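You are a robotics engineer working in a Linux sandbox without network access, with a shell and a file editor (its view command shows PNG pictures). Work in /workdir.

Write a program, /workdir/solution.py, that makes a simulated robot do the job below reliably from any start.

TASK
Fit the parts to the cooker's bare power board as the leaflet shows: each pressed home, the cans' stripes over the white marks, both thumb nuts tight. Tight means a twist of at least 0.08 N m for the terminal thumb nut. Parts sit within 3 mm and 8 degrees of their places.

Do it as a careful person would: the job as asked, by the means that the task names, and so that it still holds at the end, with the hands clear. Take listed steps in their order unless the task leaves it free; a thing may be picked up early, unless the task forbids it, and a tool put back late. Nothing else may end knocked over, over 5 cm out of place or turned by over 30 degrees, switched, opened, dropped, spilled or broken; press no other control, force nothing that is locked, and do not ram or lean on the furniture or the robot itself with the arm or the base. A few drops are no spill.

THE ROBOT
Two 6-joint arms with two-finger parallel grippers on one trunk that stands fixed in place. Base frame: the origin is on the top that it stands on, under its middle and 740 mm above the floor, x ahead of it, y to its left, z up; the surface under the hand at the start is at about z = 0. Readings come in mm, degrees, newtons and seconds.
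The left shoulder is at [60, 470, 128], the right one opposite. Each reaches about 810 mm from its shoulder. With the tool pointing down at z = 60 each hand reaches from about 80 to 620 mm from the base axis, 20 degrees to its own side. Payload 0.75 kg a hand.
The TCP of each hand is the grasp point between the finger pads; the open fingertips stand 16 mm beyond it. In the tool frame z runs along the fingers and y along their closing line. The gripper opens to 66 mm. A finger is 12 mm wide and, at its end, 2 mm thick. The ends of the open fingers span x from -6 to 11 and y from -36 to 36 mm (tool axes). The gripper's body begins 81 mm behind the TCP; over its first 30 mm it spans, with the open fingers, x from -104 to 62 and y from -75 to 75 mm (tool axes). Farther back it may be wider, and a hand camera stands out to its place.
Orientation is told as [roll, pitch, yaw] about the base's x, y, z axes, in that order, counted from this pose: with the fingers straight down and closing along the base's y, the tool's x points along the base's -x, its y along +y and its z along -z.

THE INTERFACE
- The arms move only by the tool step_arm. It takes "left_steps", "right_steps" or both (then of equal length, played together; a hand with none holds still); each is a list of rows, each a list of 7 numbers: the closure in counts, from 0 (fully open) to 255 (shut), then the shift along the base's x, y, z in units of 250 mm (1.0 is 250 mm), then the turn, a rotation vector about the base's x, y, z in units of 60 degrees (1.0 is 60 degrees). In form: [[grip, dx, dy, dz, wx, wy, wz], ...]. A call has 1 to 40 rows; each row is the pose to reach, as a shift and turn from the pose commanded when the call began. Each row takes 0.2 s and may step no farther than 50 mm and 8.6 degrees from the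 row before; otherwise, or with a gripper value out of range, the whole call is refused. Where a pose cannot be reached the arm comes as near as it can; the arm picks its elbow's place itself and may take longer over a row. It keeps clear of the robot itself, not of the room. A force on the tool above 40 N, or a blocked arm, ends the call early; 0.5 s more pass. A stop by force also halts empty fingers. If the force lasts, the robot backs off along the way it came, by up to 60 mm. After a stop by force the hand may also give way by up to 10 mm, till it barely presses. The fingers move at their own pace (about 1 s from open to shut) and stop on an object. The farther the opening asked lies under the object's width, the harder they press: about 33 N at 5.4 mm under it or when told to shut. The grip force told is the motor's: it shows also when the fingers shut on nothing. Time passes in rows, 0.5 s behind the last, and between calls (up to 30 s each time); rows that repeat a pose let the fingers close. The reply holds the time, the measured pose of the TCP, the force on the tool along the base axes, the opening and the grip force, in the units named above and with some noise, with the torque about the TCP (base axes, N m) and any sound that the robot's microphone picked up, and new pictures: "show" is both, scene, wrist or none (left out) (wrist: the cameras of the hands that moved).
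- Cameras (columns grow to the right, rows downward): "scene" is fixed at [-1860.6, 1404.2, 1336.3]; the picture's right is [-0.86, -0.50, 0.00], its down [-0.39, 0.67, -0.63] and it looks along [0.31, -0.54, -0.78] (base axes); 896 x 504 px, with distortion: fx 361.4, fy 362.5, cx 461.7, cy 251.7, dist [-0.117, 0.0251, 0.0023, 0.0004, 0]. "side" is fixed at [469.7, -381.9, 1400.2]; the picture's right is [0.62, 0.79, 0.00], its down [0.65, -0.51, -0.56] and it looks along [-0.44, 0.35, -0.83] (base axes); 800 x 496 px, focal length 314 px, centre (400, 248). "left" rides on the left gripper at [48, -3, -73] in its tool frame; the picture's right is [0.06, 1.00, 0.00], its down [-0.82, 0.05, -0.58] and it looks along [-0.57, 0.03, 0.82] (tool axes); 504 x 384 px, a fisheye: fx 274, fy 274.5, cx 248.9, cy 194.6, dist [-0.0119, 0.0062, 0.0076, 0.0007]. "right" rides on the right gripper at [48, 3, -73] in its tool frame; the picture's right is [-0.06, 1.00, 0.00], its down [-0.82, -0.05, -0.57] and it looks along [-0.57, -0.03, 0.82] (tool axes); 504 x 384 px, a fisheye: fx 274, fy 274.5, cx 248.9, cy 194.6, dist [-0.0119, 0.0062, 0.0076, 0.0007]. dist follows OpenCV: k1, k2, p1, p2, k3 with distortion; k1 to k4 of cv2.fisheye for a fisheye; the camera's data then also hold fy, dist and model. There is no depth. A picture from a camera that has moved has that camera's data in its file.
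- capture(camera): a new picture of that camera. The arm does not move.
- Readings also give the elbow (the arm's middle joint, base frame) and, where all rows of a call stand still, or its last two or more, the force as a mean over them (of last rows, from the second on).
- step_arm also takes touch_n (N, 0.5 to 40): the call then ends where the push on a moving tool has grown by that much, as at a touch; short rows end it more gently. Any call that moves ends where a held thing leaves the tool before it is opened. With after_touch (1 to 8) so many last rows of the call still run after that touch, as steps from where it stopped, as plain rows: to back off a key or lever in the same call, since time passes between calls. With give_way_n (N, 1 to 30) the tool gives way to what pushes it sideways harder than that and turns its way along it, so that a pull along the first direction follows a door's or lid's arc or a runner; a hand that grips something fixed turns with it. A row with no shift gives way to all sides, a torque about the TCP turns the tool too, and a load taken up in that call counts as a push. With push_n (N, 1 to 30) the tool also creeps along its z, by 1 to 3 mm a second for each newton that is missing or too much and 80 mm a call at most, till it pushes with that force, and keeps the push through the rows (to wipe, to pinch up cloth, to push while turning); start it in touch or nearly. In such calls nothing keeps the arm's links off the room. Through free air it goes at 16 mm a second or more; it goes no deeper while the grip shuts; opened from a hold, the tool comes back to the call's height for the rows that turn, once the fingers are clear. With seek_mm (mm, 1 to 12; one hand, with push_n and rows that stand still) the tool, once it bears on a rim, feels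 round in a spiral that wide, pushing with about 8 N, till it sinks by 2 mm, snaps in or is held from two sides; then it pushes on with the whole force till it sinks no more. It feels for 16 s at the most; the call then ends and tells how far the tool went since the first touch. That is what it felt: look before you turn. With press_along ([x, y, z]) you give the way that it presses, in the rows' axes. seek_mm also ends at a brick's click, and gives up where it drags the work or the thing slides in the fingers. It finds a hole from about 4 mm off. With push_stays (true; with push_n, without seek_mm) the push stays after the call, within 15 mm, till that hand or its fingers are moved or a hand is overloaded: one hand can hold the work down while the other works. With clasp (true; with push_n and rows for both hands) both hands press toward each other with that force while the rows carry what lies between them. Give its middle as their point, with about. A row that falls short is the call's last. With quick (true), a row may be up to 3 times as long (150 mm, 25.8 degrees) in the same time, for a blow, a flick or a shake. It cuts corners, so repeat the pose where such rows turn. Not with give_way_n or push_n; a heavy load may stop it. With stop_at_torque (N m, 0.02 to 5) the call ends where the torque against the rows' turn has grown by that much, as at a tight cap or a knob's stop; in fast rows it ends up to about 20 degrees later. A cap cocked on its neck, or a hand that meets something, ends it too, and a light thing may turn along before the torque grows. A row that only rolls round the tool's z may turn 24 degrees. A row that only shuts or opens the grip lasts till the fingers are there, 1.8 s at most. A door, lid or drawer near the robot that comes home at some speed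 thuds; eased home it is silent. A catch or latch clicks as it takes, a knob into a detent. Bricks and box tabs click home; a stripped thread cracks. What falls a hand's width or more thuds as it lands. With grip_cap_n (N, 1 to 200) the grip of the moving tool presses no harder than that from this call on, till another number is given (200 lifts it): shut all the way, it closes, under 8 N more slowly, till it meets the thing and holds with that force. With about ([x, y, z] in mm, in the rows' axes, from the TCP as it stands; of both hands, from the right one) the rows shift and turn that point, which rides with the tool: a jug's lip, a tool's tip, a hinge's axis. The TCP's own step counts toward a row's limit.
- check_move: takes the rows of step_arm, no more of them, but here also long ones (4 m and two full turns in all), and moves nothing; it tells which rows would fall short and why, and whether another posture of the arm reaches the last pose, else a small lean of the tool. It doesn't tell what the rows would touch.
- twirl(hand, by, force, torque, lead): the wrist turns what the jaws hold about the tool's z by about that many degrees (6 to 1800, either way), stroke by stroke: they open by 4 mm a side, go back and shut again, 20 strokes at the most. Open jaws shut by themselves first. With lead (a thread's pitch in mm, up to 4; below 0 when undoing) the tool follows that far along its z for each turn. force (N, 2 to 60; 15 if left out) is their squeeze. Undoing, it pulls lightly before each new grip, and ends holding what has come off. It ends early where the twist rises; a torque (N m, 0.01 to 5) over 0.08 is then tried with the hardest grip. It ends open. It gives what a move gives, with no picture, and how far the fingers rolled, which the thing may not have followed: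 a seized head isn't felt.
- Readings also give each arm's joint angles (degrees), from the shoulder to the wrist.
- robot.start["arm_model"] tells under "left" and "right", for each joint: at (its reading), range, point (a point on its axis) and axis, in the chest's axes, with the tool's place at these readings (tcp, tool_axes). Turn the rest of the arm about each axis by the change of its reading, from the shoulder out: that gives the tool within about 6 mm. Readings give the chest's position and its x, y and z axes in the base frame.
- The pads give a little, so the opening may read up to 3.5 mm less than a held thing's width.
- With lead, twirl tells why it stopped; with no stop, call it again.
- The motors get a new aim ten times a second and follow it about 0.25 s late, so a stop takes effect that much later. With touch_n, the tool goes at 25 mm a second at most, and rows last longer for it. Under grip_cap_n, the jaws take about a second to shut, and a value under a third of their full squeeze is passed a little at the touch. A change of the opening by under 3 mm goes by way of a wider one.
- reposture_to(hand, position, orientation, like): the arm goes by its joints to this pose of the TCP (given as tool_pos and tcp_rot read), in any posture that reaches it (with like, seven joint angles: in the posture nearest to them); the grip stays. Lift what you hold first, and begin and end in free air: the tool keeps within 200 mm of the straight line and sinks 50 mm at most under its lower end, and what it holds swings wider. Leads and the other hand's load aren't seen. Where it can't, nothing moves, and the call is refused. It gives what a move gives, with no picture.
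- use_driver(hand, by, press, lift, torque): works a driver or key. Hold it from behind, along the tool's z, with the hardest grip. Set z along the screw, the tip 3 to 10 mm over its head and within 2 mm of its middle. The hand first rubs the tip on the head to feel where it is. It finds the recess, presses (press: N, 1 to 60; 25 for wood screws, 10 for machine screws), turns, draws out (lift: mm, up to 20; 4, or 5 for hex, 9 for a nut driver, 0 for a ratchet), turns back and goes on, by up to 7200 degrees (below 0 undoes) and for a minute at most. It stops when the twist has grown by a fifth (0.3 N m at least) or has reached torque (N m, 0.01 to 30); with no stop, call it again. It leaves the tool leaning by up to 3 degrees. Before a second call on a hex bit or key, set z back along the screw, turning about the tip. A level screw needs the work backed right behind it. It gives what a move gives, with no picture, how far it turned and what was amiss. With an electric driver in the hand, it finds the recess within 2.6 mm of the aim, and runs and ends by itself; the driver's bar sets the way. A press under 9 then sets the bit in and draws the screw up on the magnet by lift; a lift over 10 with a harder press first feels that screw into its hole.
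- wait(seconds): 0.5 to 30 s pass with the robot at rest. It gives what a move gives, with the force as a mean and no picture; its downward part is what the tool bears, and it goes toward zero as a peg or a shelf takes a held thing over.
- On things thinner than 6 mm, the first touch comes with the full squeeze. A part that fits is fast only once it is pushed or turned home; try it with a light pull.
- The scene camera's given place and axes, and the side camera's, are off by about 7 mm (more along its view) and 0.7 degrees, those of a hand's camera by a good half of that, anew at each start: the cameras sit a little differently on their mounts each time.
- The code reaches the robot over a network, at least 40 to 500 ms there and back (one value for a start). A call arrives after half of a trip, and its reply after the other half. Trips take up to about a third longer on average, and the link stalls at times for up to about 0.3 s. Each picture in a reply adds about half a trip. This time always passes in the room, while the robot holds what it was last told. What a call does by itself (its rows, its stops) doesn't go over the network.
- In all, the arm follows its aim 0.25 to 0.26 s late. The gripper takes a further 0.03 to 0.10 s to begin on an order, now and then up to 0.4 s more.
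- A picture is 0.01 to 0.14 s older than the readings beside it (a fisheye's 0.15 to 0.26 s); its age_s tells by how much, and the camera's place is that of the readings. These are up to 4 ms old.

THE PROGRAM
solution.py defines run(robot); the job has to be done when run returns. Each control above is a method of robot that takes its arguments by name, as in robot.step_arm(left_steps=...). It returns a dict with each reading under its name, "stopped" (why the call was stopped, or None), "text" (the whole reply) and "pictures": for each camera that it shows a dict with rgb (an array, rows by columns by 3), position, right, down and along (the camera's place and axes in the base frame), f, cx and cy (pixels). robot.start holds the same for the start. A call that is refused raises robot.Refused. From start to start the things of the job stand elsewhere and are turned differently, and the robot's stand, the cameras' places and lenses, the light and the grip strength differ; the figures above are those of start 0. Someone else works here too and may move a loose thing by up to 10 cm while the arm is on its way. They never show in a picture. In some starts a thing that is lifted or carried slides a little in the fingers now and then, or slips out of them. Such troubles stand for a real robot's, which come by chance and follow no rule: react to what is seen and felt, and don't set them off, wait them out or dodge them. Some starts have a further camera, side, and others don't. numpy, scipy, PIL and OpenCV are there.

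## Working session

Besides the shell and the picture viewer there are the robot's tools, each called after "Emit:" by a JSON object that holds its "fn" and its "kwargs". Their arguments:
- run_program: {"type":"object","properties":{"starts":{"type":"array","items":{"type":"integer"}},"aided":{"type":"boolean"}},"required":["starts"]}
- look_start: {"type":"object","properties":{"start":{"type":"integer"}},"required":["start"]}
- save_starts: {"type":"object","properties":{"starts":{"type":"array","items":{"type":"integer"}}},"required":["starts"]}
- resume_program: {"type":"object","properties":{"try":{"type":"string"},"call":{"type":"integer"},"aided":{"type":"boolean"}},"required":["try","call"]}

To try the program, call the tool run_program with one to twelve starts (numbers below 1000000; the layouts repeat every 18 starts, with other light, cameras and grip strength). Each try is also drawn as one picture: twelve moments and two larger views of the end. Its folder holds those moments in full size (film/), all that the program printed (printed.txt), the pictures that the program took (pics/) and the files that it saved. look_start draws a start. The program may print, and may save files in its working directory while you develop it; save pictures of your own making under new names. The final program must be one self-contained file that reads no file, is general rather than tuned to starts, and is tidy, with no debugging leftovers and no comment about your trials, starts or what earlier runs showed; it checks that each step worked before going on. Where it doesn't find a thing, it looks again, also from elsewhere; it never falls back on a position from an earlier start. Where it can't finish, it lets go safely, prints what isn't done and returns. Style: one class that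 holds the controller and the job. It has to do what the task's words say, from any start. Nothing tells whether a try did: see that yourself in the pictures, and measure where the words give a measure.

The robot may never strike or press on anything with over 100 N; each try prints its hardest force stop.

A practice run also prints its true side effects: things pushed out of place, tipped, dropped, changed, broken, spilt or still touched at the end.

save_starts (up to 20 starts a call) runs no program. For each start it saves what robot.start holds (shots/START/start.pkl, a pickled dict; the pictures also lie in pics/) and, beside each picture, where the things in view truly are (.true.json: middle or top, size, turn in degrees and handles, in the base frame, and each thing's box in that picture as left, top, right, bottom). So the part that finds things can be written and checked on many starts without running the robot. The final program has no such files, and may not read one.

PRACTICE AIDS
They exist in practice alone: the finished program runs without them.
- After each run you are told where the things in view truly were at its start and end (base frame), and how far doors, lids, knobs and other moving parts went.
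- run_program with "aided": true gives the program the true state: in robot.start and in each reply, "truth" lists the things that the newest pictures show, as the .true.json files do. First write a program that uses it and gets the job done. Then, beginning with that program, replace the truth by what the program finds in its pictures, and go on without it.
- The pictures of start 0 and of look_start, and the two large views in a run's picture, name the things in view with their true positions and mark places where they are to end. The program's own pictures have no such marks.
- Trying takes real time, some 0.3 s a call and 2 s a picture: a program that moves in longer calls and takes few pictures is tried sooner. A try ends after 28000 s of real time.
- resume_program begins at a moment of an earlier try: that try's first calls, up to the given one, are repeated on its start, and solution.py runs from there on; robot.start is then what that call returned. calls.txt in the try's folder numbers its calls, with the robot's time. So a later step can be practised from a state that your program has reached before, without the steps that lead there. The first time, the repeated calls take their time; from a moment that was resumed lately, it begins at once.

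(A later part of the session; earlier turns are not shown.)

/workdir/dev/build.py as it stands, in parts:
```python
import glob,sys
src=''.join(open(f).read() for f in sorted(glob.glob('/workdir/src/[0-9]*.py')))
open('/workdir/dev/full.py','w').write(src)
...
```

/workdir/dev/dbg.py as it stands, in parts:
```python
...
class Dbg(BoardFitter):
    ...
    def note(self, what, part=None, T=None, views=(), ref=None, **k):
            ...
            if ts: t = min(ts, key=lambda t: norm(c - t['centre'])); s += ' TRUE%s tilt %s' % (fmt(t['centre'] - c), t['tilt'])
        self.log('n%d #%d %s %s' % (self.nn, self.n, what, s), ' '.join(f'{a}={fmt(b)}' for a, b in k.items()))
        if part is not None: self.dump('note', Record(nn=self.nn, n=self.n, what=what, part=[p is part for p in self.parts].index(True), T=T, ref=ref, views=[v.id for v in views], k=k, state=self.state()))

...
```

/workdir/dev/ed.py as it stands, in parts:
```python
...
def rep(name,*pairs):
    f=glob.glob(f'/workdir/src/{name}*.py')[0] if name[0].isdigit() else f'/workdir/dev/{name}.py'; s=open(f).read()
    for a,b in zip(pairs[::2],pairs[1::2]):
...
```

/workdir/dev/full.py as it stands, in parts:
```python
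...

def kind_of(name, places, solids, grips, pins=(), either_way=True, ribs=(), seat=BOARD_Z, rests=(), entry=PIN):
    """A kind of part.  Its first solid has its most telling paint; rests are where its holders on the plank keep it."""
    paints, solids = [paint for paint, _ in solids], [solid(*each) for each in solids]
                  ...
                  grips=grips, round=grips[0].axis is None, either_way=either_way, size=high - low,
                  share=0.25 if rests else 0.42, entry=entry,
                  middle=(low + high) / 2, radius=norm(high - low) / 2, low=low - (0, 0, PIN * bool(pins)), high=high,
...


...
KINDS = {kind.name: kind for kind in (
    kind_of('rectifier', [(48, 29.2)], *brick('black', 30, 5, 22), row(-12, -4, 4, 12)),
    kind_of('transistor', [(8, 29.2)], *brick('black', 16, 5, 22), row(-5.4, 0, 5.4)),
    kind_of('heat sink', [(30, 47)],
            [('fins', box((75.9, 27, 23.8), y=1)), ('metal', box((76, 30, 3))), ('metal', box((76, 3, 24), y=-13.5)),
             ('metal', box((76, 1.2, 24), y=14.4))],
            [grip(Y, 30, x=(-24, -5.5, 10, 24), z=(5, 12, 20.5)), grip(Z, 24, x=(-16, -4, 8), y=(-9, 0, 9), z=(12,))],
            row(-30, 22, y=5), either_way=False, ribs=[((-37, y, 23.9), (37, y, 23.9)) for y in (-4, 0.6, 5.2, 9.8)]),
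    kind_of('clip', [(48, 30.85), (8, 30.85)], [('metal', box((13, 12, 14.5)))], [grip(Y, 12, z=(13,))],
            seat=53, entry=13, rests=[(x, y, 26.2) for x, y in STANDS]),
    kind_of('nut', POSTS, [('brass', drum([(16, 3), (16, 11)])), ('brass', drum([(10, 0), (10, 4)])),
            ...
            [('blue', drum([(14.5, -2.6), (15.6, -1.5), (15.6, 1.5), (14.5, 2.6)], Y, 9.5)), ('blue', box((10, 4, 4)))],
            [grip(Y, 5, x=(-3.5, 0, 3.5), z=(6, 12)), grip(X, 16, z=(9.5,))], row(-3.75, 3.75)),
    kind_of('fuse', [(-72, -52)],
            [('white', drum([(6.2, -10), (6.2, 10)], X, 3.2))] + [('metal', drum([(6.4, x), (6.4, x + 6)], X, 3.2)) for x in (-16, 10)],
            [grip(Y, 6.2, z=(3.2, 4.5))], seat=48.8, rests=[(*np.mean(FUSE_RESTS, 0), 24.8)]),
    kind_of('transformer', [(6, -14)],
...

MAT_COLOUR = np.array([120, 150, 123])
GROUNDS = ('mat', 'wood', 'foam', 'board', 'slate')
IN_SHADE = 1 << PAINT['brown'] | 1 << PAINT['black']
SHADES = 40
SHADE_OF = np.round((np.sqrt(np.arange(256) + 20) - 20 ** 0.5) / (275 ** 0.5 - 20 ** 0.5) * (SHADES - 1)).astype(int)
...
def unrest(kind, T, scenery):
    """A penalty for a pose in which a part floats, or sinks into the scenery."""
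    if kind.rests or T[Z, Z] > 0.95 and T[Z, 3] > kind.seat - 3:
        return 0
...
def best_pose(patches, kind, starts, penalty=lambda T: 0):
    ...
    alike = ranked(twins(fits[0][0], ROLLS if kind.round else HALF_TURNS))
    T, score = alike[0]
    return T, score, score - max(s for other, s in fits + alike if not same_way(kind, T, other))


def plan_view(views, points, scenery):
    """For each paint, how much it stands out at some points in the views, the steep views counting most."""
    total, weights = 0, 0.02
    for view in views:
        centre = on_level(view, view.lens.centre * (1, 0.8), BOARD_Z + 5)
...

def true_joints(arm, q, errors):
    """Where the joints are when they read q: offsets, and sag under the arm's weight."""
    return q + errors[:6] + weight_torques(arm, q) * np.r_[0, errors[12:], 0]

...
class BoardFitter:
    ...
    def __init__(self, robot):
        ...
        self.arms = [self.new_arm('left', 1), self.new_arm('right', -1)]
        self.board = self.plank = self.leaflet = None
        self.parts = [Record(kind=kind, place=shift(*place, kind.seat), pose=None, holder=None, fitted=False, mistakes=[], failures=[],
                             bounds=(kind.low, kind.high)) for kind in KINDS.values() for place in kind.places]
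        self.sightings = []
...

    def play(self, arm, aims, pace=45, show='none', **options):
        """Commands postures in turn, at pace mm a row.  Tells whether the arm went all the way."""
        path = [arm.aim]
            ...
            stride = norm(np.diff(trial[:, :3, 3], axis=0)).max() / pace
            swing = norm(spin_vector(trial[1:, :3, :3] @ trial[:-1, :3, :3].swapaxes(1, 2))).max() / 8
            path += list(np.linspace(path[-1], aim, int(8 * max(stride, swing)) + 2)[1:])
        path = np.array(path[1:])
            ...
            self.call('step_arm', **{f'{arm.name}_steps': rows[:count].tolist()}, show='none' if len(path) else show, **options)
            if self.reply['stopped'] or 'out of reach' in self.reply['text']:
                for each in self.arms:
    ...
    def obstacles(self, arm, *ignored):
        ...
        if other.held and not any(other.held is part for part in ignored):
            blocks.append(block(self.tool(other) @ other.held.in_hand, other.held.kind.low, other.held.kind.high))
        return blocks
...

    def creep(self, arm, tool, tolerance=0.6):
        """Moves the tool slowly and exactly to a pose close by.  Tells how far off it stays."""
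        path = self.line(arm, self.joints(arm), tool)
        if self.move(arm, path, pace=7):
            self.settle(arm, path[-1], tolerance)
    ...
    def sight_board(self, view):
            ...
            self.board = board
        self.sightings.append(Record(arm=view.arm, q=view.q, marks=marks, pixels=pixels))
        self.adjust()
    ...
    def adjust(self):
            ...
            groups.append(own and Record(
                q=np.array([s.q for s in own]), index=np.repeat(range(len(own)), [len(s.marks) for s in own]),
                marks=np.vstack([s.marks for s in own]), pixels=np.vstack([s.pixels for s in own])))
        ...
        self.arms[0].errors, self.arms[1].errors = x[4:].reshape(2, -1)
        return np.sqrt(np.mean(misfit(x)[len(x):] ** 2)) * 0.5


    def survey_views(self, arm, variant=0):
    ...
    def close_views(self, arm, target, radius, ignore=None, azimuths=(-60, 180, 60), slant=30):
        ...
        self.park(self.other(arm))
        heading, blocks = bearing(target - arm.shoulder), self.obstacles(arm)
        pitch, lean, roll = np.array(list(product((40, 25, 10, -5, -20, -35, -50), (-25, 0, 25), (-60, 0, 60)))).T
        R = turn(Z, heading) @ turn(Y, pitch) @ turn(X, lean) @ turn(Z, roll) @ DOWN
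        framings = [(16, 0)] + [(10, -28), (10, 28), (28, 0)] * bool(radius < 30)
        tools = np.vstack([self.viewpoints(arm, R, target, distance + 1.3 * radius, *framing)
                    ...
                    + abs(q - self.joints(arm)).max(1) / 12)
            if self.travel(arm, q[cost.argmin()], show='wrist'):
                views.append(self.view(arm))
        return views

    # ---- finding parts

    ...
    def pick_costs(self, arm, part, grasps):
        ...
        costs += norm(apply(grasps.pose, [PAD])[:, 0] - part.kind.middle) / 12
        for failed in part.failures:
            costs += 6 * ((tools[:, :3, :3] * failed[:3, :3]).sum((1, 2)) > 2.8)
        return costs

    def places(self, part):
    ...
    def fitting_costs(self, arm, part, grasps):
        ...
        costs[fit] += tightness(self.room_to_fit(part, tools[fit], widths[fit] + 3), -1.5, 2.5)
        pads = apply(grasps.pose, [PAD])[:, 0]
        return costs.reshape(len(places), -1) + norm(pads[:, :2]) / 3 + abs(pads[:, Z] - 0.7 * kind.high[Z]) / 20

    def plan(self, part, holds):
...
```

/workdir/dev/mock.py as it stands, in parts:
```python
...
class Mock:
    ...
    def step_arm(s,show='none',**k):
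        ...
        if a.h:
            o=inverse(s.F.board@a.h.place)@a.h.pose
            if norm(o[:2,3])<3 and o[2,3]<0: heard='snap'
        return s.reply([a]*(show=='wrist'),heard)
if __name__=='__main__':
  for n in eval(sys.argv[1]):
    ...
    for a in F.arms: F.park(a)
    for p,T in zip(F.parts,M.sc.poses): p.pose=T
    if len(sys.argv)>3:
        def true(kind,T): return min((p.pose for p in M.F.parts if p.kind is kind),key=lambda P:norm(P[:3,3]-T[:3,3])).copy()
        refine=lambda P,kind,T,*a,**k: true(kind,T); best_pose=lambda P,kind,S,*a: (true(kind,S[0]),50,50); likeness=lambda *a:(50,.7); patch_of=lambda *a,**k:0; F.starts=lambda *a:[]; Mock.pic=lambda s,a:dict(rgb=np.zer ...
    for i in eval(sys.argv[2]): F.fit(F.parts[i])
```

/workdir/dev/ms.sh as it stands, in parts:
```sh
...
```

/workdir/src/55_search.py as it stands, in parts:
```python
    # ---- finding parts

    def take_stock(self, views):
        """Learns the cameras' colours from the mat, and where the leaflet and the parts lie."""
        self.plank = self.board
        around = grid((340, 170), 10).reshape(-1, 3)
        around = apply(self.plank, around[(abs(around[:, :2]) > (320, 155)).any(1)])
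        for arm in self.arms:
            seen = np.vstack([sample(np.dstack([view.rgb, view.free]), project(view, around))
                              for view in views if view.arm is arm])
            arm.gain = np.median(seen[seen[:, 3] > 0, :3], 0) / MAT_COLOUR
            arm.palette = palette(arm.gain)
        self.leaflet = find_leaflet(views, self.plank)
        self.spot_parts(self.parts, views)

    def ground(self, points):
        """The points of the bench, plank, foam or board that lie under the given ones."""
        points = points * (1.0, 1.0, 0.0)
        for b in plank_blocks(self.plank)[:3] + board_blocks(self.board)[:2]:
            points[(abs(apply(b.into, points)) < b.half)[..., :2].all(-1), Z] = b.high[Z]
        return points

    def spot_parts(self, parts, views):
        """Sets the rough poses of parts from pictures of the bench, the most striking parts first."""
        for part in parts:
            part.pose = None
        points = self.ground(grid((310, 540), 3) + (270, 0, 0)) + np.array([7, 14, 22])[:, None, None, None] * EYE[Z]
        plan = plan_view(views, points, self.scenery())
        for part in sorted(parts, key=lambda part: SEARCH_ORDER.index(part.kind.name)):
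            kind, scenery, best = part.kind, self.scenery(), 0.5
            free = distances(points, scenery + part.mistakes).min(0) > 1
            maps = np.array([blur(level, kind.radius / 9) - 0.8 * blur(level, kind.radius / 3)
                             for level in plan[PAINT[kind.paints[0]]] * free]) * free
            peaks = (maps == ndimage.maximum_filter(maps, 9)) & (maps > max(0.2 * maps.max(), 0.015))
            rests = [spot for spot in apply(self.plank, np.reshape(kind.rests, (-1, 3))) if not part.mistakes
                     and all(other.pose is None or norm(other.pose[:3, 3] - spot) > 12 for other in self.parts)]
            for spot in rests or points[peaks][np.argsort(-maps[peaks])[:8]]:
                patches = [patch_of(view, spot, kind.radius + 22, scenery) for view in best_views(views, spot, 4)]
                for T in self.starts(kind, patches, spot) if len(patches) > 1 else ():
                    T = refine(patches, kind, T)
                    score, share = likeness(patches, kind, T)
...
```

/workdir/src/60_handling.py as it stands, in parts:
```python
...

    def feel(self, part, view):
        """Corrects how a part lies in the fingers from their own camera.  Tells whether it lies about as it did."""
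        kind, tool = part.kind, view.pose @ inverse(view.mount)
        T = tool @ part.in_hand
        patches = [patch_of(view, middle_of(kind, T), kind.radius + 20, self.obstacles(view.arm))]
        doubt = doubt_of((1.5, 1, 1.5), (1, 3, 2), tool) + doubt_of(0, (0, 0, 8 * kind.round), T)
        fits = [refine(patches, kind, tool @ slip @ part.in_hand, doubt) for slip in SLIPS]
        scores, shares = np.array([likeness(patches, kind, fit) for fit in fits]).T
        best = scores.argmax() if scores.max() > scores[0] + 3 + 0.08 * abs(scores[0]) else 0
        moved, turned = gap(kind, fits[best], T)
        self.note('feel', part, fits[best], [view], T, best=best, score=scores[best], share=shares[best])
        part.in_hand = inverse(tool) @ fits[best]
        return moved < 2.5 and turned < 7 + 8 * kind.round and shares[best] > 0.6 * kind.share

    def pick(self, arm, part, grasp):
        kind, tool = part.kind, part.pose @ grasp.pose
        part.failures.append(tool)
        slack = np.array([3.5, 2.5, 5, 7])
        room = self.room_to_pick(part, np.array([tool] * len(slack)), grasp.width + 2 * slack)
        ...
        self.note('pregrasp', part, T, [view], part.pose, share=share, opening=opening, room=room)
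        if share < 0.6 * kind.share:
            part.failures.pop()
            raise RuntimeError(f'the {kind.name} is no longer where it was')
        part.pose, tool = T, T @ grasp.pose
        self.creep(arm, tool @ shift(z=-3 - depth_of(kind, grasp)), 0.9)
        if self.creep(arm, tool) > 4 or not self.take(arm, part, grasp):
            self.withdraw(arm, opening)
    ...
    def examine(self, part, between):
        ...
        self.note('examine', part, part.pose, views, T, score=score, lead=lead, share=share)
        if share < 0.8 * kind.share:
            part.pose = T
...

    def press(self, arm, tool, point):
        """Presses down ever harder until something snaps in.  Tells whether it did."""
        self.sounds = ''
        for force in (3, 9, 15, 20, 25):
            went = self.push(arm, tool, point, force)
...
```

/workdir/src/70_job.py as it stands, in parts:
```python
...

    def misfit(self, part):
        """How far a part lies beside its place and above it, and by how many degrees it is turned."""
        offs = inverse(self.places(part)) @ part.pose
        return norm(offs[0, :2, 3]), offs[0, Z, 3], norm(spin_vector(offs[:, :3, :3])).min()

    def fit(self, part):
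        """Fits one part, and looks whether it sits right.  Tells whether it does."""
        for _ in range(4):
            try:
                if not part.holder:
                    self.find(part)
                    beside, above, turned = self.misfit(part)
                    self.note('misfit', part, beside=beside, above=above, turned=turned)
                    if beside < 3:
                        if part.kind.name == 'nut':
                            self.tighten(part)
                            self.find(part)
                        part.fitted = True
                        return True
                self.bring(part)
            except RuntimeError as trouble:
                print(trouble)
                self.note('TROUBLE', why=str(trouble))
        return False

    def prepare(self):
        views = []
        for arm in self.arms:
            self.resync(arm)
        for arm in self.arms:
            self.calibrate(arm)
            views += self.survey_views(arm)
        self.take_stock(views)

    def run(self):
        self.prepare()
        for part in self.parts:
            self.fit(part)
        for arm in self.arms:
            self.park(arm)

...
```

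View /tmp/o.png

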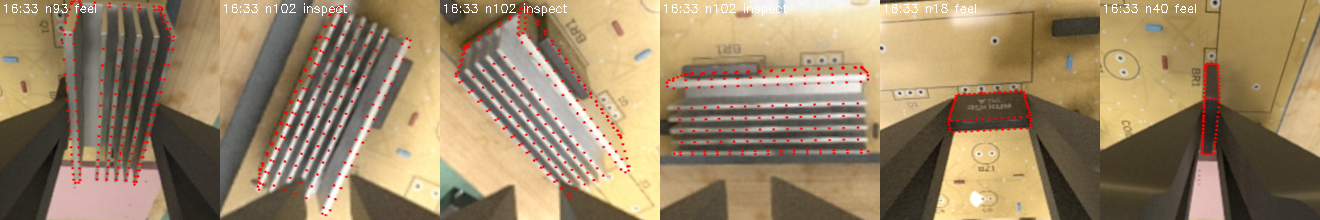

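```bash
cd /workdir/dev; cat > /tmp/p.py <<'E'
import sys; sys.path.insert(0,'/workdir/dev')
from ed import *
rep('20','seat=BOARD_Z, rests=(), entry=PIN):','seat=BOARD_Z, rests=(), entry=PIN, faint=False):',
 '"""A kind of part.  Its first solid has its most telling paint; rests are where its holders on the plank keep it."""','"""A kind of part.  Its first solid has its most telling paint; rests are the spots on the plank that are made for it."""',
 'share=0.25 if rests else 0.42, entry=entry,','faint=faint, entry=entry,',
 "row(-12, -4, 4, 12)),","row(-12, -4, 4, 12), rests=[(175, 25, 32)]),",
 "row(-5.4, 0, 5.4)),","row(-5.4, 0, 5.4), rests=[(235, -85, 32)]),",
 "row(-3.75, 3.75)),\n    kind_of('fuse'","row(-3.75, 3.75), rests=[(-240, -30, 29.7)]),\n    kind_of('fuse'",
 "rests=[(x, y, 26.2) for x, y in STANDS]),","rests=[(x, y, 26.2) for x, y in STANDS], faint=True),",
 "rests=[(*np.mean(FUSE_RESTS, 0), 24.8)]),","rests=[(*np.mean(FUSE_RESTS, 0), 24.8)], faint=True),",
 "box((75.9, 27, 23.8), y=1)","box((75.9, 19, 23.8), y=4.9)",
 "[grip(Y, 30, x=(-24, -5.5, 10, 24), z=(5, 12, 20.5)), grip(Z,","[grip(Y, 30, x=(-24, -5.5, 10, 24), z=(5, 12, 20.5)), grip(Y, 19.6, x=(-4,), y=(5.2,), z=(22,)),\n             grip(Z,")
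rep('35',"MAT_COLOUR = np.array([120, 150, 123])\n","MAT_COLOUR = np.array([120, 150, 123])\n# The shares of a part's outline that have to show for it to be recognised, and to be taken as still there.\nRECOGNISED, STILL_THERE = 0.48, 0.3\n",
 "if kind.rests or T[Z, Z] > 0.95","if kind.faint or T[Z, Z] > 0.95")
rep('50',"""fitted=False, mistakes=[], failures=[],
                             bounds=(kind.low, kind.high)) for kind in KINDS.values() for place in kind.places]""",
"""share=None, sure=False,
                             fast=False, fitted=False, failures=[], bounds=(kind.low, kind.high))
                      for kind in KINDS.values() for place in kind.places]""",
"self.board = self.plank = self.leaflet = None","self.board = self.ink = self.plank = self.leaflet = None",
"Record(arm=view.arm, q=view.q, marks=marks, pixels=pixels)","Record(arm=view.arm, view=view, marks=marks, pixels=pixels, board=board)",
"[s.q for s in own]","[s.view.q for s in own]",
"        return np.sqrt(np.mean(misfit(x)[len(x):] ** 2)) * 0.5\n\n",'''
    def anchor(self, view, point):
        """How the board lies off its known pose in a picture, near a point.  A true move is taken into that pose."""
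        focus = np.r_[point[:2], self.board[Z, 3] + BOARD_Z]
        hidden = board_blocks(self.board)[2:] + [block(self.whereabouts(part), *part.bounds) for part in self.parts
                                                 if part.holder or self.on_board(part.pose)]
        board, match, area = align_board(view, self.board, self.ink, hidden, focus)
        for reach, swing in ((30, 8), (110, 30)):
            if match < 0.6 and area > 3000:
                guess = board_guesses(view, self.board, reach, swing, (1,), self.ink, hidden)[0]
                board, match, seen = align_board(view, guess, self.ink, hidden, focus)
                match *= seen > 1500
        moved = board @ inverse(self.board) if match >= 0.6 else np.eye(4)
        way, yaw = apply(moved, [focus])[0] - focus, bearing(moved[:, X])
        moved = pose(turn(Z, yaw), focus + way) @ shift(*-focus)
        self.note('anchor', match=match, area=int(area), way=way, yaw=yaw)
        if norm(way[:2]) < 3 and abs(yaw) < 1:
            return moved
        for part in self.parts:
            if self.on_board(part.pose):
                part.pose = shift(z=-way[Z]) @ moved @ part.pose
        self.board = shift(z=-way[Z]) @ moved @ self.board
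        return shift(z=way[Z])

    def on_board(self, T):
        return T is not None and (abs((inverse(self.board) @ T)[:2, 3]) < PRINT_HALF).all()

    def whereabouts(self, part):
        return self.tool(part.holder) @ part.in_hand if part.holder else part.pose
''',
"blocks.append(block(self.tool(other) @ other.held.in_hand, other.held.kind.low, other.held.kind.high))","blocks.append(block(self.whereabouts(other.held), *other.held.bounds))",
"def creep(self, arm, tool, tolerance=0.6):","def creep(self, arm, tool, tolerance=0.6, **options):",
"if self.move(arm, path, pace=7):","if self.move(arm, path, pace=7, **options):",
"""        heading, blocks = bearing(target - arm.shoulder), self.obstacles(arm)
""","""        heading, blocks = bearing(target - arm.shoulder), self.obstacles(arm)
        if any(part.pose is None for part in self.parts):
            blocks.append(block(np.eye(4), (0, -600, 0), (600, 600, 38)))
""",
"""            if self.travel(arm, q[cost.argmin()], show='wrist'):
                views.append(self.view(arm))
        return views""","""            if self.travel(arm, q[cost.argmin()], show='wrist'):
                views.append(self.view(arm))
        for view in views if self.on_board(shift(*target)) else ():
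            view.pose = inverse(self.anchor(view, target)) @ view.pose
        return views""")
open('/workdir/src/55_search.py','w').write('''
    # ---- finding parts

    def take_stock(self, views):
        """Learns the cameras' colours from the mat, and where the leaflet and the parts lie."""
        self.plank = self.board
        around = grid((340, 170), 10).reshape(-1, 3)
        around = apply(self.plank, around[(abs(around[:, :2]) > (320, 155)).any(1)])
        for arm in self.arms:
            seen = np.vstack([sample(np.dstack([view.rgb, view.free]), project(view, around))
                              for view in views if view.arm is arm])
            arm.gain = np.median(seen[seen[:, 3] > 0, :3], 0) / MAT_COLOUR
            arm.palette = palette(arm.gain)
        self.leaflet = find_leaflet(views, self.plank)
        chart, parts = self.chart(views), sorted(self.parts, key=lambda part: SEARCH_ORDER.index(part.kind.name))
        for part in parts:
            part.pose = next(iter(self.candidates(part.kind, chart)), None)
        for part in sorted((part for part in parts if part.pose is not None), key=lambda part: part.pose[Y, 3]):
            self.inspect(part)
        for part in parts:
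            if part.pose is None:
                self.search(part, chart)

    def ground(self, points):
        """The points of the bench, plank, foam or board that lie under the given ones."""
        points = points * (1.0, 1.0, 0.0)
        for b in plank_blocks(self.plank)[:3] + board_blocks(self.board)[:2]:
            points[(abs(apply(b.into, points)) < b.half)[..., :2].all(-1), Z] = b.high[Z]
        return points

    def chart(self, views):
        """Pictures of the bench, with how much each paint stands out at points just above it."""
        points = self.ground(grid((310, 540), 3) + (270, 0, 0)) + np.array([7, 14, 22])[:, None, None, None] * EYE[Z]
        return Record(views=views, points=points, paints=plan_view(views, points, self.scenery()))

    def candidates(self, kind, chart):
        """Rough poses at which a chart seems to show a part that is not accounted for, the likeliest first."""
        scenery, found = self.scenery(), []
        free = distances(chart.points, scenery).min(0) > 1
        maps = np.array([blur(level, kind.radius / 9) - 0.8 * blur(level, kind.radius / 3)
                         for level in chart.paints[PAINT[kind.paints[0]]] * free]) * free
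        peaks = (maps == ndimage.maximum_filter(maps, 9)) & (maps > max(0.2 * maps.max(), 0.015))
        for spot in chart.points[peaks][np.argsort(-maps[peaks])[:8]]:
            patches, fits = [patch_of(view, spot, kind.radius + 22, scenery) for view in best_views(chart.views, spot, 4)], []
            for T in self.starts(kind, patches, spot) if len(patches) > 1 else ():
                T = refine(patches, kind, T)
                score, share = likeness(patches, kind, T)
                fits.append(((score - 2 * unrest(kind, T, scenery)) * max(share - 0.2, 0) * (3 if in_foam(T) else 1), T))
            found += sorted(fits, key=lambda fit: fit[0])[-1:]
        at_rest = [self.plank @ centred(kind, EYE, spot) for spot in np.reshape(kind.rests, (-1, 3))]
        return ([T for T in at_rest if all(part.pose is None or norm((part.pose - T)[:3, 3]) > 12 for part in self.parts)]
                + [T for merit, T in sorted(found, key=lambda fit: -fit[0]) if merit > 0.5])

    def starts(self, kind, patches, spot):
        """Poses from which to fit a part near a spot: those that suit the colours, and standing ones."""
        poses = [*rough_poses(patches, kind, spot, 10)[0], centred(kind, self.plank[:3, :3], spot)]
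        for z in {0, -kind.low[Z]}:
            standing = pose(self.plank[:3, :3], self.ground(spot + grid((12, 12), 1.5).reshape(-1, 3)) + (0, 0, z))
            poses.append(standing[cover(patches, kind.skins[0], standing).argmax()])
        return poses

    def nearer_arm(self, point):
        return self.arms[int(point[Y] < 0)]

    def look_at(self, part, views, **sides):
        """Adds close views of a part to a list, and gives the patches of them all."""
        spot = middle_of(part.kind, part.pose)
        views += self.close_views(self.nearer_arm(spot), spot, part.kind.radius, part, **sides)
        return [patch_of(view, middle_of(part.kind, part.pose), part.kind.radius + 22, self.scenery(part)) for view in views]

    def inspect(self, part):
        """Finds a part's exact pose from close by.  Tells whether the part is there; if not, its pose is forgotten."""
        kind, views = part.kind, []
        for azimuths, slant in (((-60, 180, 60), 30), ((120, 180, -120), 55)):
            patches, scenery = self.look_at(part, views, azimuths=azimuths, slant=slant), self.scenery(part)
            if len(patches) < 2:
                score = share = 0
                continue
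            T = refine(patches, kind, part.pose, doubt_of(2, 2))
            (score, share), (moved, turned) = likeness(patches, kind, T), gap(kind, T, part.pose)
            if part.share and share > 0.9 * part.share and moved < 2.5 and turned < 6:
                self.note('again', part, T, views, part.pose, score=score, share=share)
                part.pose = T
                return True
            if kind.faint and part.pose[Z, 3] > 16 and part.pose[Z, Z] > 0.95:
                T, lead = shifted_pose(patches, kind, part.pose), np.inf
            else:
                starts = [part.pose, *self.starts(kind, patches, middle_of(kind, part.pose))]
                T, _, lead = best_pose(patches, kind, starts, lambda T: unrest(kind, T, scenery))
            score, share = likeness(patches, kind, T)
            part.pose, part.share, part.sure = T, None, not kind.pins or lead > (2 if in_foam(T) and not kind.round else 4)
            self.note('inspect', part, T, views, score=score, share=share, lead=lead)
            if share < STILL_THERE or share > RECOGNISED + 0.05 and (part.sure or in_foam(T) and kind.either_way):
                break
        found = share > RECOGNISED and score > (4 if kind.faint else 13)
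        part.pose, part.share = (part.pose, share) if found else (None, None)
        return found

    def search(self, part, chart):
        """Inspects the spots at which a chart seems to show a part.  Tells whether it is at one."""
        for part.pose in self.candidates(part.kind, chart)[:3]:
            if self.inspect(part):
                return True
        return False

    def find(self, part):
        """Looks for a part where it was last seen, then around there, then all over the bench."""
        if part.pose is not None:
            spot = self.ground(part.pose[None, :3, 3])[0]
            if self.inspect(part) or self.search(part, self.chart(self.close_views(self.nearer_arm(spot), spot, 70, slant=20))):
                return
        for variant in (1, 2):
            if self.search(part, self.chart([view for arm in self.arms for view in self.survey_views(arm, variant)])):
                return
        raise RuntimeError(f'the {part.kind.name} was not found')

    def note(self, *facts, **figures):
        pass
''')
rep('35','''def plan_view(views, points, scenery):''','''def shifted_pose(patches, kind, T):
    """The pose that fits best among those that are turned about as T and lie level with it, close by."""
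    fits = [refine(patches, kind, shift(*way) @ T, doubt_of((2, 2, 0.7), (0.5, 0.5, 2))) for way in grid((9, 9), 3).reshape(-1, 3)]
    return max(fits, key=lambda fit: likeness(patches, kind, fit)[0] - gap(kind, fit, T)[0])


def plan_view(views, points, scenery):''',
"    total, weights = 0, 0.02\n    for view in views:","    total, weights = np.zeros((len(PAINTS),) + points.shape[:-1], np.float32), 0.02\n    for view in views:",
"""    T, score = alike[0]
""","""    T, score = alike[0]
    if kind.name == 'fuse':
        T = max(twins(T, turn(X, np.arange(360))), key=lambda twin: twin[Z, Z])
""")
rep('58',"""        for failed in part.failures:
            costs += 6 * ((tools[:, :3, :3] * failed[:3, :3]).sum((1, 2)) > 2.8)
""","""        for failed in part.failures:
            costs += 5 * ((grasps.pose[:, :3, :3] * failed[:3, :3]).sum((1, 2)) > 2.8)
            costs += 5 * (norm(apply(grasps.pose - failed, [PAD])[:, 0]) < 3)
""",
"""        pads = apply(grasps.pose, [PAD])[:, 0]
        return costs.reshape(len(places), -1) + norm(pads[:, :2]) / 3 + abs(pads[:, Z] - 0.7 * kind.high[Z]) / 20
""","""        camera_outside = np.maximum(tools[:, :2, X] @ (places[0] - self.board)[:2, 3], 0)
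        pads = apply(grasps.pose, [PAD])[:, 0]
        may_topple = (grasps.pose[:, :2, Y] @ unit(np.ptp(kind.pins or [(0.0, 0.0)], axis=0))) ** 2
        return ((costs + camera_outside / 60).reshape(len(places), -1) + 3 * may_topple
                + norm(pads[:, :2]) / 3 + abs(pads[:, Z] - 0.7 * kind.high[Z]) / 20)
""")
redef('60','''
    def feel(self, part, view):
        """Corrects how a part lies in the fingers from their own camera.  Tells whether it lies about as it did."""
        kind, tool = part.kind, view.pose @ inverse(view.mount)
        T = tool @ part.in_hand
        patches = [patch_of(view, middle_of(kind, T), kind.radius + 20, self.obstacles(view.arm))]
        doubt = (doubt_of((1.2, 1.5, 0.05), 0, patches[0].axes) + doubt_of(0, (1, 3, 2), tool)
                 + doubt_of(0, (0, 0, 8 * kind.round), T))
        fits = [refine(patches, kind, tool @ slip @ part.in_hand, doubt) for slip in SLIPS]
        scores, shares = np.array([likeness(patches, kind, fit) for fit in fits]).T
        best = np.argmax(np.where((scores > scores[0] + 3 + 0.08 * abs(scores[0])) & (shares > shares[0]), scores, -np.inf))
        moved, turned = gap(kind, fits[best], T)
        self.note('feel', part, fits[best], [view], T, best=best, score=scores[best], share=shares[best])
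        part.in_hand = inverse(tool) @ fits[best]
        return moved < 2.2 and turned < 6 + 8 * kind.round and shares[best] > STILL_THERE
''')
rep('60',"""        part.failures.append(tool)
""","",
"""        if share < 0.6 * kind.share:
            part.failures.pop()
""","""        if share < STILL_THERE:
""",
"""        part.pose, tool = T, T @ grasp.pose
""","""        part.pose, part.share, tool = T, None, T @ grasp.pose
        part.failures.append(grasp.pose)
""",
"if self.creep(arm, tool) > 4 or not self.take(arm, part, grasp):","if self.creep(arm, tool, touch_n=25) > 4 or not self.take(arm, part, grasp):",
"if share < 0.8 * kind.share:","if share < STILL_THERE:")
s=open('/workdir/src/60_handling.py').read(); s=s[:s.index('    def press(self')]+'''    def press(self, arm, tool, point, blocked=np.inf):
        """Presses down ever harder until something snaps in, unless the tool is blocked so high.  Tells how high it stays."""
        for force in (3, 8, 13, 17, 21, 25):
            self.sounds = ''
            went, height = self.push(arm, tool, point, force), self.tool(arm)[Z, 3] - tool[Z, 3]
            self.note('push', force=force, off=self.tool(arm)[:3, 3] - tool[:3, 3], sounds=self.sounds, F=self.read(arm, 'wrist_force'))
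            if not went or 'snap' in self.sounds or height < -4 or force > 10 and height > blocked:
                break
        self.play(arm, [self.rest_aim(arm, self.joints(arm))] * 2, pace=8)
        return height

    def latched(self):
        return self.sounds.rfind('snap') > self.sounds.rfind('pop')

    def hover(self, part, way, aside):
        """Holds a part just over its place, by sight.  Gives that place, or None if the part has slipped in the fingers."""
        arm = part.holder
        for look in range(4):
            view = self.view(arm)
            place = self.anchor(view, self.places(part)[way, :3, 3]) @ self.places(part)[way]
            if not self.feel(part, view):
                return None
            target = shift(*aside) @ shift(z=part.kind.entry + 2.5) @ place
            miss = (self.whereabouts(part) - target)[:3, 3]
            self.note('hover', miss=miss)
            if norm(miss * (1, 1, 0.3)) < 0.5 + 0.2 * look:
                break
            self.creep(arm, target @ inverse(part.in_hand), 0.4)
        return place

    def insert(self, part):
        """Carries a part to its place and presses it in, unless it turns out to have slipped in the fingers."""
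        kind, arm = part.kind, part.holder
        way = self.fitting_costs(arm, part, self.hold_of(part)).argmin()
        tool = self.places(part)[way] @ inverse(part.in_hand)
        lee = self.board[:3, Y] * (kind.name == 'heat sink')
        self.park(self.other(arm))
        self.go(arm, shift(*3 * lee) @ shift(z=36) @ tool, show='wrist')
        for aside in TRIALS @ turn(Z, bearing(tool[:, Y]) - 90).T:
            place = self.hover(part, way, aside + lee)
            if place is None:
                part.sure = False
                self.slide(arm, shift(z=30) @ self.tool(arm), pace=10)
                return False
            tool = shift(*aside) @ place @ inverse(part.in_hand)
            if kind.name == 'nut':
                self.push(arm, shift(z=3) @ tool, place[:3, 3], 3)
                self.note('nut', off=self.tool(arm)[:3, 3] - tool[:3, 3])
                self.relax(arm)
                break
            height = self.press(arm, tool, place[:3, 3], kind.entry - 2.3)
            if self.latched() or height < kind.entry - 2.3:
                break
            if not aside.any():
                sight = self.whereabouts(part)[:3, 3] - (self.tool(arm) @ arm.mount)[:3, 3]
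                deeper = sight * np.clip(kind.entry - height, -3, 3) / min(sight[Z], -40)
                part.in_hand = shift(*deeper @ tool[:3, :3]) @ part.in_hand
            self.slide(arm, shift(z=height + 4) @ tool, pace=6)
        self.withdraw(arm, self.let_go(arm).width + 3)
        part.fast = kind.name != 'nut' and self.latched()
        return True

    def reach_over(self, part, tops, opening):
        """Brings the better arm just above one of some tool poses at a part on the board.  Gives arm and pose."""
        room = room_to_grip(tops, np.full(len(tops), opening), self.scenery(part))
        costs = np.array([posture_costs(arm, tops, 30) + tightness(room, -9, 3) for arm in self.arms])
        side, best = np.unravel_index(costs.argmin(), costs.shape)
        arm = self.arms[side]
        self.park(self.other(arm))
        self.set_opening(arm, opening)
        self.go(arm, shift(z=30) @ tops[best])
        self.creep(arm, shift(z=11) @ tops[best])
        return arm, tops[best]

    def press_home(self, part):
        """Presses with the shut fingertips on top of a part that stands in its place."""
        top = self.board @ part.place @ shift(*np.mean(part.kind.pins or [(0, 0)], 0), part.kind.high[Z])
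        tips = top @ pose(turn(Z, np.array([60, 90, 120, 240, 270, 300])) @ DOWN) @ shift(-PAD[X], 0, -FINGER[0, 0])
        arm, tool = self.reach_over(part, tips, 0)
        height = self.press(arm, tool, top[:3, 3])
        self.slide(arm, shift(z=35) @ tool, pace=10)
        part.fast = self.latched() or abs(height) < 1 and 'pop' not in self.sounds
        self.note('pressed home', height=height, fast=part.fast)

    def tighten(self, part):
        """Screws down a nut that sits on its stud, stroke by stroke, until two strokes in a row meet the twist asked for."""
        arm, stops = self.nearer_arm(part.pose[:3, 3]), 0
        start, stroke = np.outer((-100, 195), np.eye(6)[5] * arm.sense)

        def over_stud(moved=np.eye(4)):
            spot = apply(moved @ self.board @ part.place, [(0, 0, 14)])[0]
            return np.r_[backward(arm, pose(DOWN, spot))[:5], 0] + start
        self.park(self.other(arm))
        self.set_opening(arm, 28)
        self.go(arm, shift(z=24) @ forward(arm, over_stud()))
        q = over_stud(self.anchor(self.view(arm), part.pose[:3, 3]))
        self.creep(arm, forward(arm, q), 0.4)
        for _ in range(16):
            gripped = self.set_opening(arm, 0, grip_cap_n=20) > 12
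            self.play(arm, [arm.aim + stroke], swing=5, stop_at_torque=TWIST)
            stopped = str(self.stopped)
            self.note('stroke', q5=self.joints(arm)[5], off=(self.tool(arm) - forward(arm, q))[:3, 3], op=self.read(arm, 'opening'), stopped=stopped[:70])
            stops = stops + 1 if 'torque' in stopped else 0
            self.set_opening(arm, 28, grip_cap_n=200)
            if stops == 2 or not gripped:
                break
            self.move(arm, [q])
            self.settle(arm, q, 0.5)
        self.withdraw(arm, 28)
        part.fast = stops == 2
'''
open('/workdir/src/60_handling.py','w').write(s)
rep('50',"def play(self, arm, aims, pace=45, show='none', **options):","def play(self, arm, aims, pace=45, swing=8, show='none', **options):",
 "at pace mm a row.","at pace mm and swing degrees a row.",
 """            swing = norm(spin_vector(trial[1:, :3, :3] @ trial[:-1, :3, :3].swapaxes(1, 2))).max() / 8
            path += list(np.linspace(path[-1], aim, int(8 * max(stride, swing)) + 2)[1:])""",
 """            sweep = norm(spin_vector(trial[1:, :3, :3] @ trial[:-1, :3, :3].swapaxes(1, 2))).max() / swing
            path += list(np.linspace(path[-1], aim, int(8 * max(stride, sweep)) + 2)[1:])""",
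 """            if self.reply['stopped'] or 'out of reach' in self.reply['text']:""","""            self.stopped = self.reply['stopped']
            if self.stopped or 'out of reach' in self.reply['text']:""",
 "        self.sounds = ''\n","        self.sounds, self.stopped = '', None\n",
 "\n\ndef true_joints(","""TWIST = 0.12
# Where pins that miss their holes are tried next: first along the line of sight, which the camera judges worst.
TRIALS = np.array([(0, 0, 0), (0, 0, 0), (2, 0, 0), (-2, 0, 0), (0, 2, 0), (0, -2, 0)], float)


def true_joints(""")
s=open('/workdir/src/70_job.py').read(); s=s[:s.index('    def misfit(self')]+'''    def misfit(self, part):
        """How far a part lies beside its place and above it, and by how many degrees it is turned."""
        offs = inverse(self.places(part)) @ part.pose
        turned = tilt_of(-offs[0]) if part.kind.round and part.kind.either_way else norm(spin_vector(offs[:, :3, :3])).min()
        self.note('misfit', part, beside=norm(offs[0, :2, 3]), above=offs[0, Z, 3], turned=turned)
        return norm(offs[0, :2, 3]), offs[0, Z, 3], turned

    def sits_right(self, part):
        """Looks whether a part that has snapped in, or is screwed tight, sits at its place."""
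        part.pose, views = self.places(part)[0], []
        patches = self.look_at(part, views, azimuths=(-90, 90))
        if not patches:
            raise RuntimeError(f'there is no view of the {part.kind.name}')
        T = refine(patches, part.kind, part.pose, doubt_of(1.5, 2))
        (score, share), (moved, turned) = likeness(patches, part.kind, T), gap(part.kind, T, part.pose)
        self.note('sits', part, T, views, part.pose, score=score, share=share)
        return share > STILL_THERE and moved < 3 and turned < 8

    def advance(self, part):
        """Takes the next step with a part."""
        if part.fast:
            part.fast = part.fitted = self.sits_right(part)
            return
        if not part.holder:
            self.find(part)
            beside, above, turned = self.misfit(part)
            if beside < 3 and -3 < above < 6 and turned < 20:
                (self.tighten if part.kind.name == 'nut' else self.press_home)(part)
                return
        self.bring(part)

    def fit(self, part):
        """Fits one part, trying again after setbacks.  Tells whether it sits right."""
        for _ in range(9):
            try:
                self.advance(part)
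            except RuntimeError as setback:
                print(f'Setback: {setback}.')
                self.note('TROUBLE', why=str(setback))
                self.back_off()
            if part.fitted:
                break
        return part.fitted

    def back_off(self):
        """Draws the hands back from whatever they are close to."""
        for arm in self.arms:
            shape, blocks, tool = self.shape(arm), self.obstacles(arm), self.tool(arm)
            tools = np.array([tool, tool @ shift(z=-35), shift(z=35) @ tool])
            best = np.minimum(clearance(tools, shape, blocks), 12).argmax()
            if best:
                self.slide(arm, tools[best], pace=10)

    def prepare(self):
        for arm in self.arms:
            self.resync(arm)
        for arm in self.arms:
            self.calibrate(arm)
        self.ink = learn_ink(self.sightings)
        self.take_stock([view for arm in self.arms[::-1] for view in self.survey_views(arm)])

    def run(self):
        self.prepare()
        for part in self.parts:
            self.fit(part)
        for arm in self.arms:
            self.park(arm)


def run(robot):
    BoardFitter(robot).run()
'''
open('/workdir/src/70_job.py','w').write(s)
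rep('dbg',"    def fit(self, part):","""    def take_stock(self, views):
        self.dump('prep', dict(ink=self.ink)); self.dump('survey', [v.id for v in views]); super().take_stock(views)

    def fit(self, part):""",
"self.log('n%d #%d %s %s' % (self.nn, self.n, what, s)","self.log('n%d #%d %s %s' % (self.nn, self.n, what + (' ' + part.kind.name if part and not self.tag else ''), s)")
E
python3 /tmp/p.py; python3 build.py; python3 -c "import full"
```

```text
(no output)
```

```bash
cd /workdir/dev; cat > /tmp/t.py <<'E'
import sys; sys.path.insert(0,'/workdir/dev')
from nv import *
R=Run('16:33'); ims=[]
k=kind_of('post',[(0,0)],[('brass',box((11,11,14))),('metal',drum([(5,14),(5,22)]))],[grip(X,1)])
for nn in (154,173):
    n,p,V=R.at(nn); T=R.F.board@p.place@shift(z=-14)
    for v in V:
        T2=refine([patch_of(v,middle_of(k,T),30,[])],k,T,doubt_of(1,.1)); ims.append(tile(v,k,[T2],330,reach=20))
sheet(ims,3)
E
timeout 100 python3 /tmp/t.py
```

```text
(no output)
```

View /tmp/o.png

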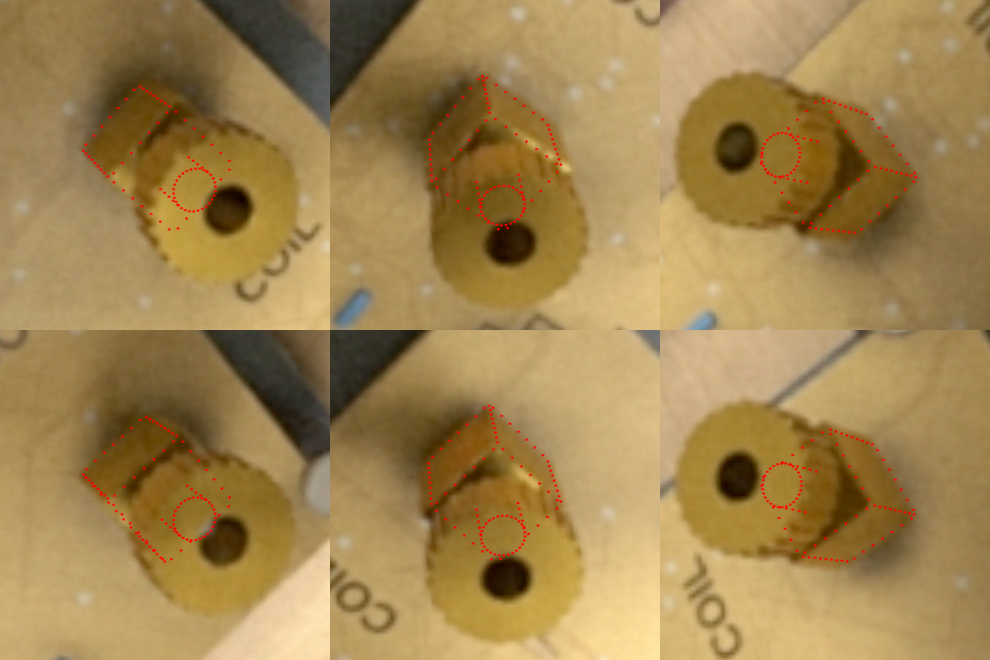

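```bash
cd /workdir/dev; cat > /tmp/p.py <<'E'
import sys; sys.path.insert(0,'/workdir/dev')
from ed import *
rep('60',"[(0, 0, 14)])[0]","[(0, 0, FINGER[0, 0] + 1)])[0]")
rep('mock',"        return s.reply([a]*(show=='wrist'),heard)\n","""        o=s.reply([a]*(show=='wrist'),heard)
        if 'stop_at_torque' in k and a.h:
            a.h.pose=s.F.board@a.h.place; a.h.turns=a.h.__dict__.get('turns',0)+1; a.rel=inverse(T)@a.h.pose
            if a.h.turns>2: o['stopped']='the torque grew'
        return o
""","    for p,T in zip(F.parts,M.sc.poses): p.pose=T\n    if len","    F.anchor=lambda *a:np.eye(4)\n    for p,T in zip(F.parts,M.sc.poses): p.pose=T\n    if len",
"patch_of=lambda *a,**k:0;","patch_of=lambda *a,**k:Record(axes=EYE);",
"o=inverse(s.F.board@a.h.place)@a.h.pose\n            if norm(o[:2,3])<3 and o[2,3]<0","o=inverse(s.F.board@a.h.place)@a.h.pose\n            if norm(o[:2,3])<3 and o[2,3]<0.3")
E
python3 /tmp/p.py; python3 build.py; (timeout 280 python3 mock.py "range(20,24)" "range(18)" fast > /dev/null &  timeout 280 python3 mock.py "range(26,30)" "range(18)" fast >/dev/null; wait); bash ms.sh ../runs/m_start2[0-36-9]/log.txt; grep -E 'chain|====' ../runs/m_start20/log.txt | cut -c1-150 | awk '/====/{n=$4 $5} /picktilt/{print n,$0}'
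```

```text
m_start20: [rectifier: FAILED rectifier] [transistor: FAILED transistor] [heat sink: !the left hand missed the heat sink] [heat sink: FAILED heat sink] [varistor: FAILED varistor] [fuse: FAILED fuse] [buzzer: FAILED buzzer] [yellow box: FAILED yellow box] [blue box: FAILED blue box] [black box: FAILED black box] 
m_start21: [rectifier: FAILED rectifier] [clip: FAILED clip] [varistor: FAILED varistor] [transformer: FAILED transformer] [yellow box: FAILED yellow box] [blue box: FAILED blue box] [black box: FAILED black box] 
m_start22: [rectifier: FAILED rectifier] [heat sink: !the left hand missed the heat sink] [heat sink: FAILED heat sink] [clip: FAILED clip] [varistor: FAILED varistor] [transformer: FAILED transformer] [yellow box: FAILED yellow box] [blue box: FAILED blue box] [black box: FAILED black box] 
m_start23: [rectifier: FAILED rectifier] [transistor: FAILED transistor] [heat sink: !the fingers missed the heat sink] [clip: FAILED clip] [varistor: FAILED varistor] [fuse: FAILED fuse] [transformer: FAILED transformer] [buzzer: FAILED buzzer] [yellow box: FAILED yellow box] [blue box: FAILED blue box] [black box: FAILED black box] [choke: chain none ] [choke: !no grasp reaches the choke] [choke: chain none ] [choke: !no grasp reaches the choke] [choke: chain none ] [choke: !no grasp reaches the choke] [choke: chain none ] [choke: !no grasp reaches the choke] [choke: chain none ] [choke: !no grasp reaches the choke] [choke: chain none ] [choke: !no grasp reaches the choke] [choke: chain none ] [choke: !no grasp reaches the choke] [choke: chain none ] [choke: !no grasp reaches the choke] [choke: chain none ] [choke: !no grasp reaches the choke] [choke: FAILED choke] 
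m_start26: [rectifier: FAILED rectifier] [transistor: FAILED transistor] [heat sink: !the fingers missed the heat sink] [varistor: FAILED varistor] [fuse: FAILED fuse] [buzzer: FAILED buzzer] [yellow box: FAILED yellow box] 
m_start27: [rectifier: FAILED rectifier] [transistor: FAILED transistor] [clip: FAILED clip] [clip: FAILED clip] [varistor: FAILED varistor] [fuse: FAILED fuse] [yellow box: FAILED yellow box] [blue box: FAILED blue box] [black box: FAILED black box] 
m_start28: [rectifier: FAILED rectifier] [transistor: FAILED transistor] [clip: FAILED clip] [varistor: FAILED varistor] [transformer: FAILED transformer] [yellow box: FAILED yellow box] [black box: FAILED black box] 
m_start29: [rectifier: FAILED rectifier] [transistor: FAILED transistor] [clip: FAILED clip] [varistor: FAILED varistor] [transformer: FAILED transformer] [buzzer: FAILED buzzer] [yellow box: FAILED yellow box] [blue box: FAILED blue box] [black box: FAILED black box] 
rectifiert=5 n4 #7 chain R 0.2 (w5 t0 p[0.0 0.0 11.0]) picktilt 0 
transistort=227 n57 #96 chain R 0.2 (w5 t0 p[0.0 0.0 11.0]) picktilt 0 
heatsink n110 #178 chain RL 36.7 (w30 t165 p[24.0 0.0 5.0]) (w20 t0 p[-4.0 5.2 22.0]) picktilt 46 
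clipt=709 n153 #310 chain L 0.6 (w12 t0 p[0.0 0.0 13.0]) picktilt 0 
clipt=762 n167 #332 chain L 0.6 (w12 t0 p[0.0 0.0 13.0]) picktilt 0 
nutt=808 n181 #351 chain L 1.0 (w16 t15 p[0.0 0.0 7.0]) picktilt 15 
nutt=922 n200 #397 chain R 0.2 (w16 t0 p[0.0 0.0 7.0]) picktilt 0 
varistort=1032 n219 #444 chain L 0.8 (w5 t0 p[0.0 0.0 12.0]) picktilt 0 
fuset=1207 n272 #525 chain L 0.2 (w6 t0 p[0.0 0.0 3.2]) picktilt 0 
transformert=1367 n325 #606 chain L 2.3 (w14 t15 p[0.0 0.0 10.5]) picktilt 15 
buzzert=1405 n339 #625 chain LR 31.2 (w14 t120 p[0.0 0.0 2.5]) (w14 t0 p[0.0 0.0 7.5]) picktilt 39 
bluecan n396 #729 chain RLR 28.7 (w12 t75 p[0.0 0.0 16.5]) (w12 t135 p[0.0 0.0 3.5]) (w12 t0 p[0.0 0.0 16.5]) picktilt 22 
bluecan n418 #779 chain LR 22.6 (w12 t90 p[0.0 0.0 3.5]) (w12 t15 p[0.0 0.0 16.5]) picktilt 26 
browncan n436 #812 chain RL 11.0 (w16 t90 p[0.0 0.0 3.5]) (w16 t0 p[0.0 0.0 21.5]) picktilt 3 
yellowbox n454 #848 chain RL 11.0 (w31 t90 p[0.0 2.5 17.5]) (w13 t0 p[0.0 0.0 17.5]) picktilt 2 
bluebox n511 #945 chain LR 10.7 (w36 t90 p[0.0 0.0 12.5]) (w14 t15 p[0.0 0.0 20.5]) picktilt 1 
blackbox n568 #1043 chain RL 10.2 (w36 t90 p[0.0 0.0 13.5]) (w17 t0 p[0.0 0.0 22.5]) picktilt 1 
choket=2575 n625 #1139 chain RL 10.6 (w31 t105 p[1.5 0.0 18.6]) (w12 t0 p[0.0 0.0 28.5]) picktilt 13 
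```

```bash
cd /workdir/dev; cat > /tmp/p.py <<'E'
import sys; sys.path.insert(0,'/workdir/dev')
from ed import *
rep('70',"part.pose, views = self.places(part)[0], []","places, views = self.places(part), []\n        part.pose = places[gap(part.kind, places, part.pose)[1].argmin()]",
"part.pose, score=score, share=share)","part.pose, score=score, share=share, flipped=likeness(patches, part.kind, T @ pose(turn(Z, 180)))[0])")
E
python3 /tmp/p.py; python3 build.py; (timeout 280 python3 mock.py "range(26,30)" "range(18)" fast >/dev/null; bash ms.sh ../runs/m_start2[6-9]/log.txt ) & cat > /tmp/t.py <<'E'
import sys,resource; sys.path.insert(0,'/workdir/dev')
from nv import *
mem=lambda:resource.getrusage(0).ru_maxrss//1024
print(mem())
R=Run('16:33'); n,p,_=R.at(1); F=R.F; V=[]
for i in range(min(R.N[2].views)):
    v=R.view(i); v.mount=camera_mount(v.arm,v.arm.errors); v.pose=forward(v.arm,true_joints(v.arm,v.q,v.arm.errors))@v.mount; V.append(v)
L=[v for v in V if v.arm.name=='left'][-8:]+V[-8:]
print(mem(),len(V))
for p in F.parts: p.pose=None
F.inspect=lambda p:True; F.search=lambda *a:0
t=time.time(); F.take_stock(L); print(time.time()-t,mem())
for p in F.parts:
    ts=[t for v in V for t in v.truth if t['name']==TRUE.get(p.kind.name,p.kind.name+' capacitor')]
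    print(p.kind.name,None if p.pose is None else ts and round(min(norm(middle_of(p.kind,p.pose)-t['centre']) for t in ts)),end='; ')
p=F.parts[11]; g=grasps_of(p.kind); t=time.time(); F.plan(p,[(a,cheapest(g,F.pick_costs(a,p,g),400)) for a in F.arms]); print(time.time()-t,mem())
E
timeout 280 python3 /tmp/t.py; wait; free -m
```

```text
96
146 40
45.34866213798523 265
rectifier 4; transistor 388; heat sink 3; clip 2; clip 2; nut 2; nut 1; varistor 4; fuse 2; transformer None; buzzer 554; blue can 6; blue can 3; brown can 5; yellow box 6; blue box 2; black box 4; choke 4; 0.652935266494751 265
m_start26: [heat sink: !the fingers missed the heat sink] 
m_start27: 
m_start28: 
m_start29: 
               total        used        free      shared  buff/cache   available
Mem:            3987         349        3336          13         529        3637
Swap:              0           0           0
```

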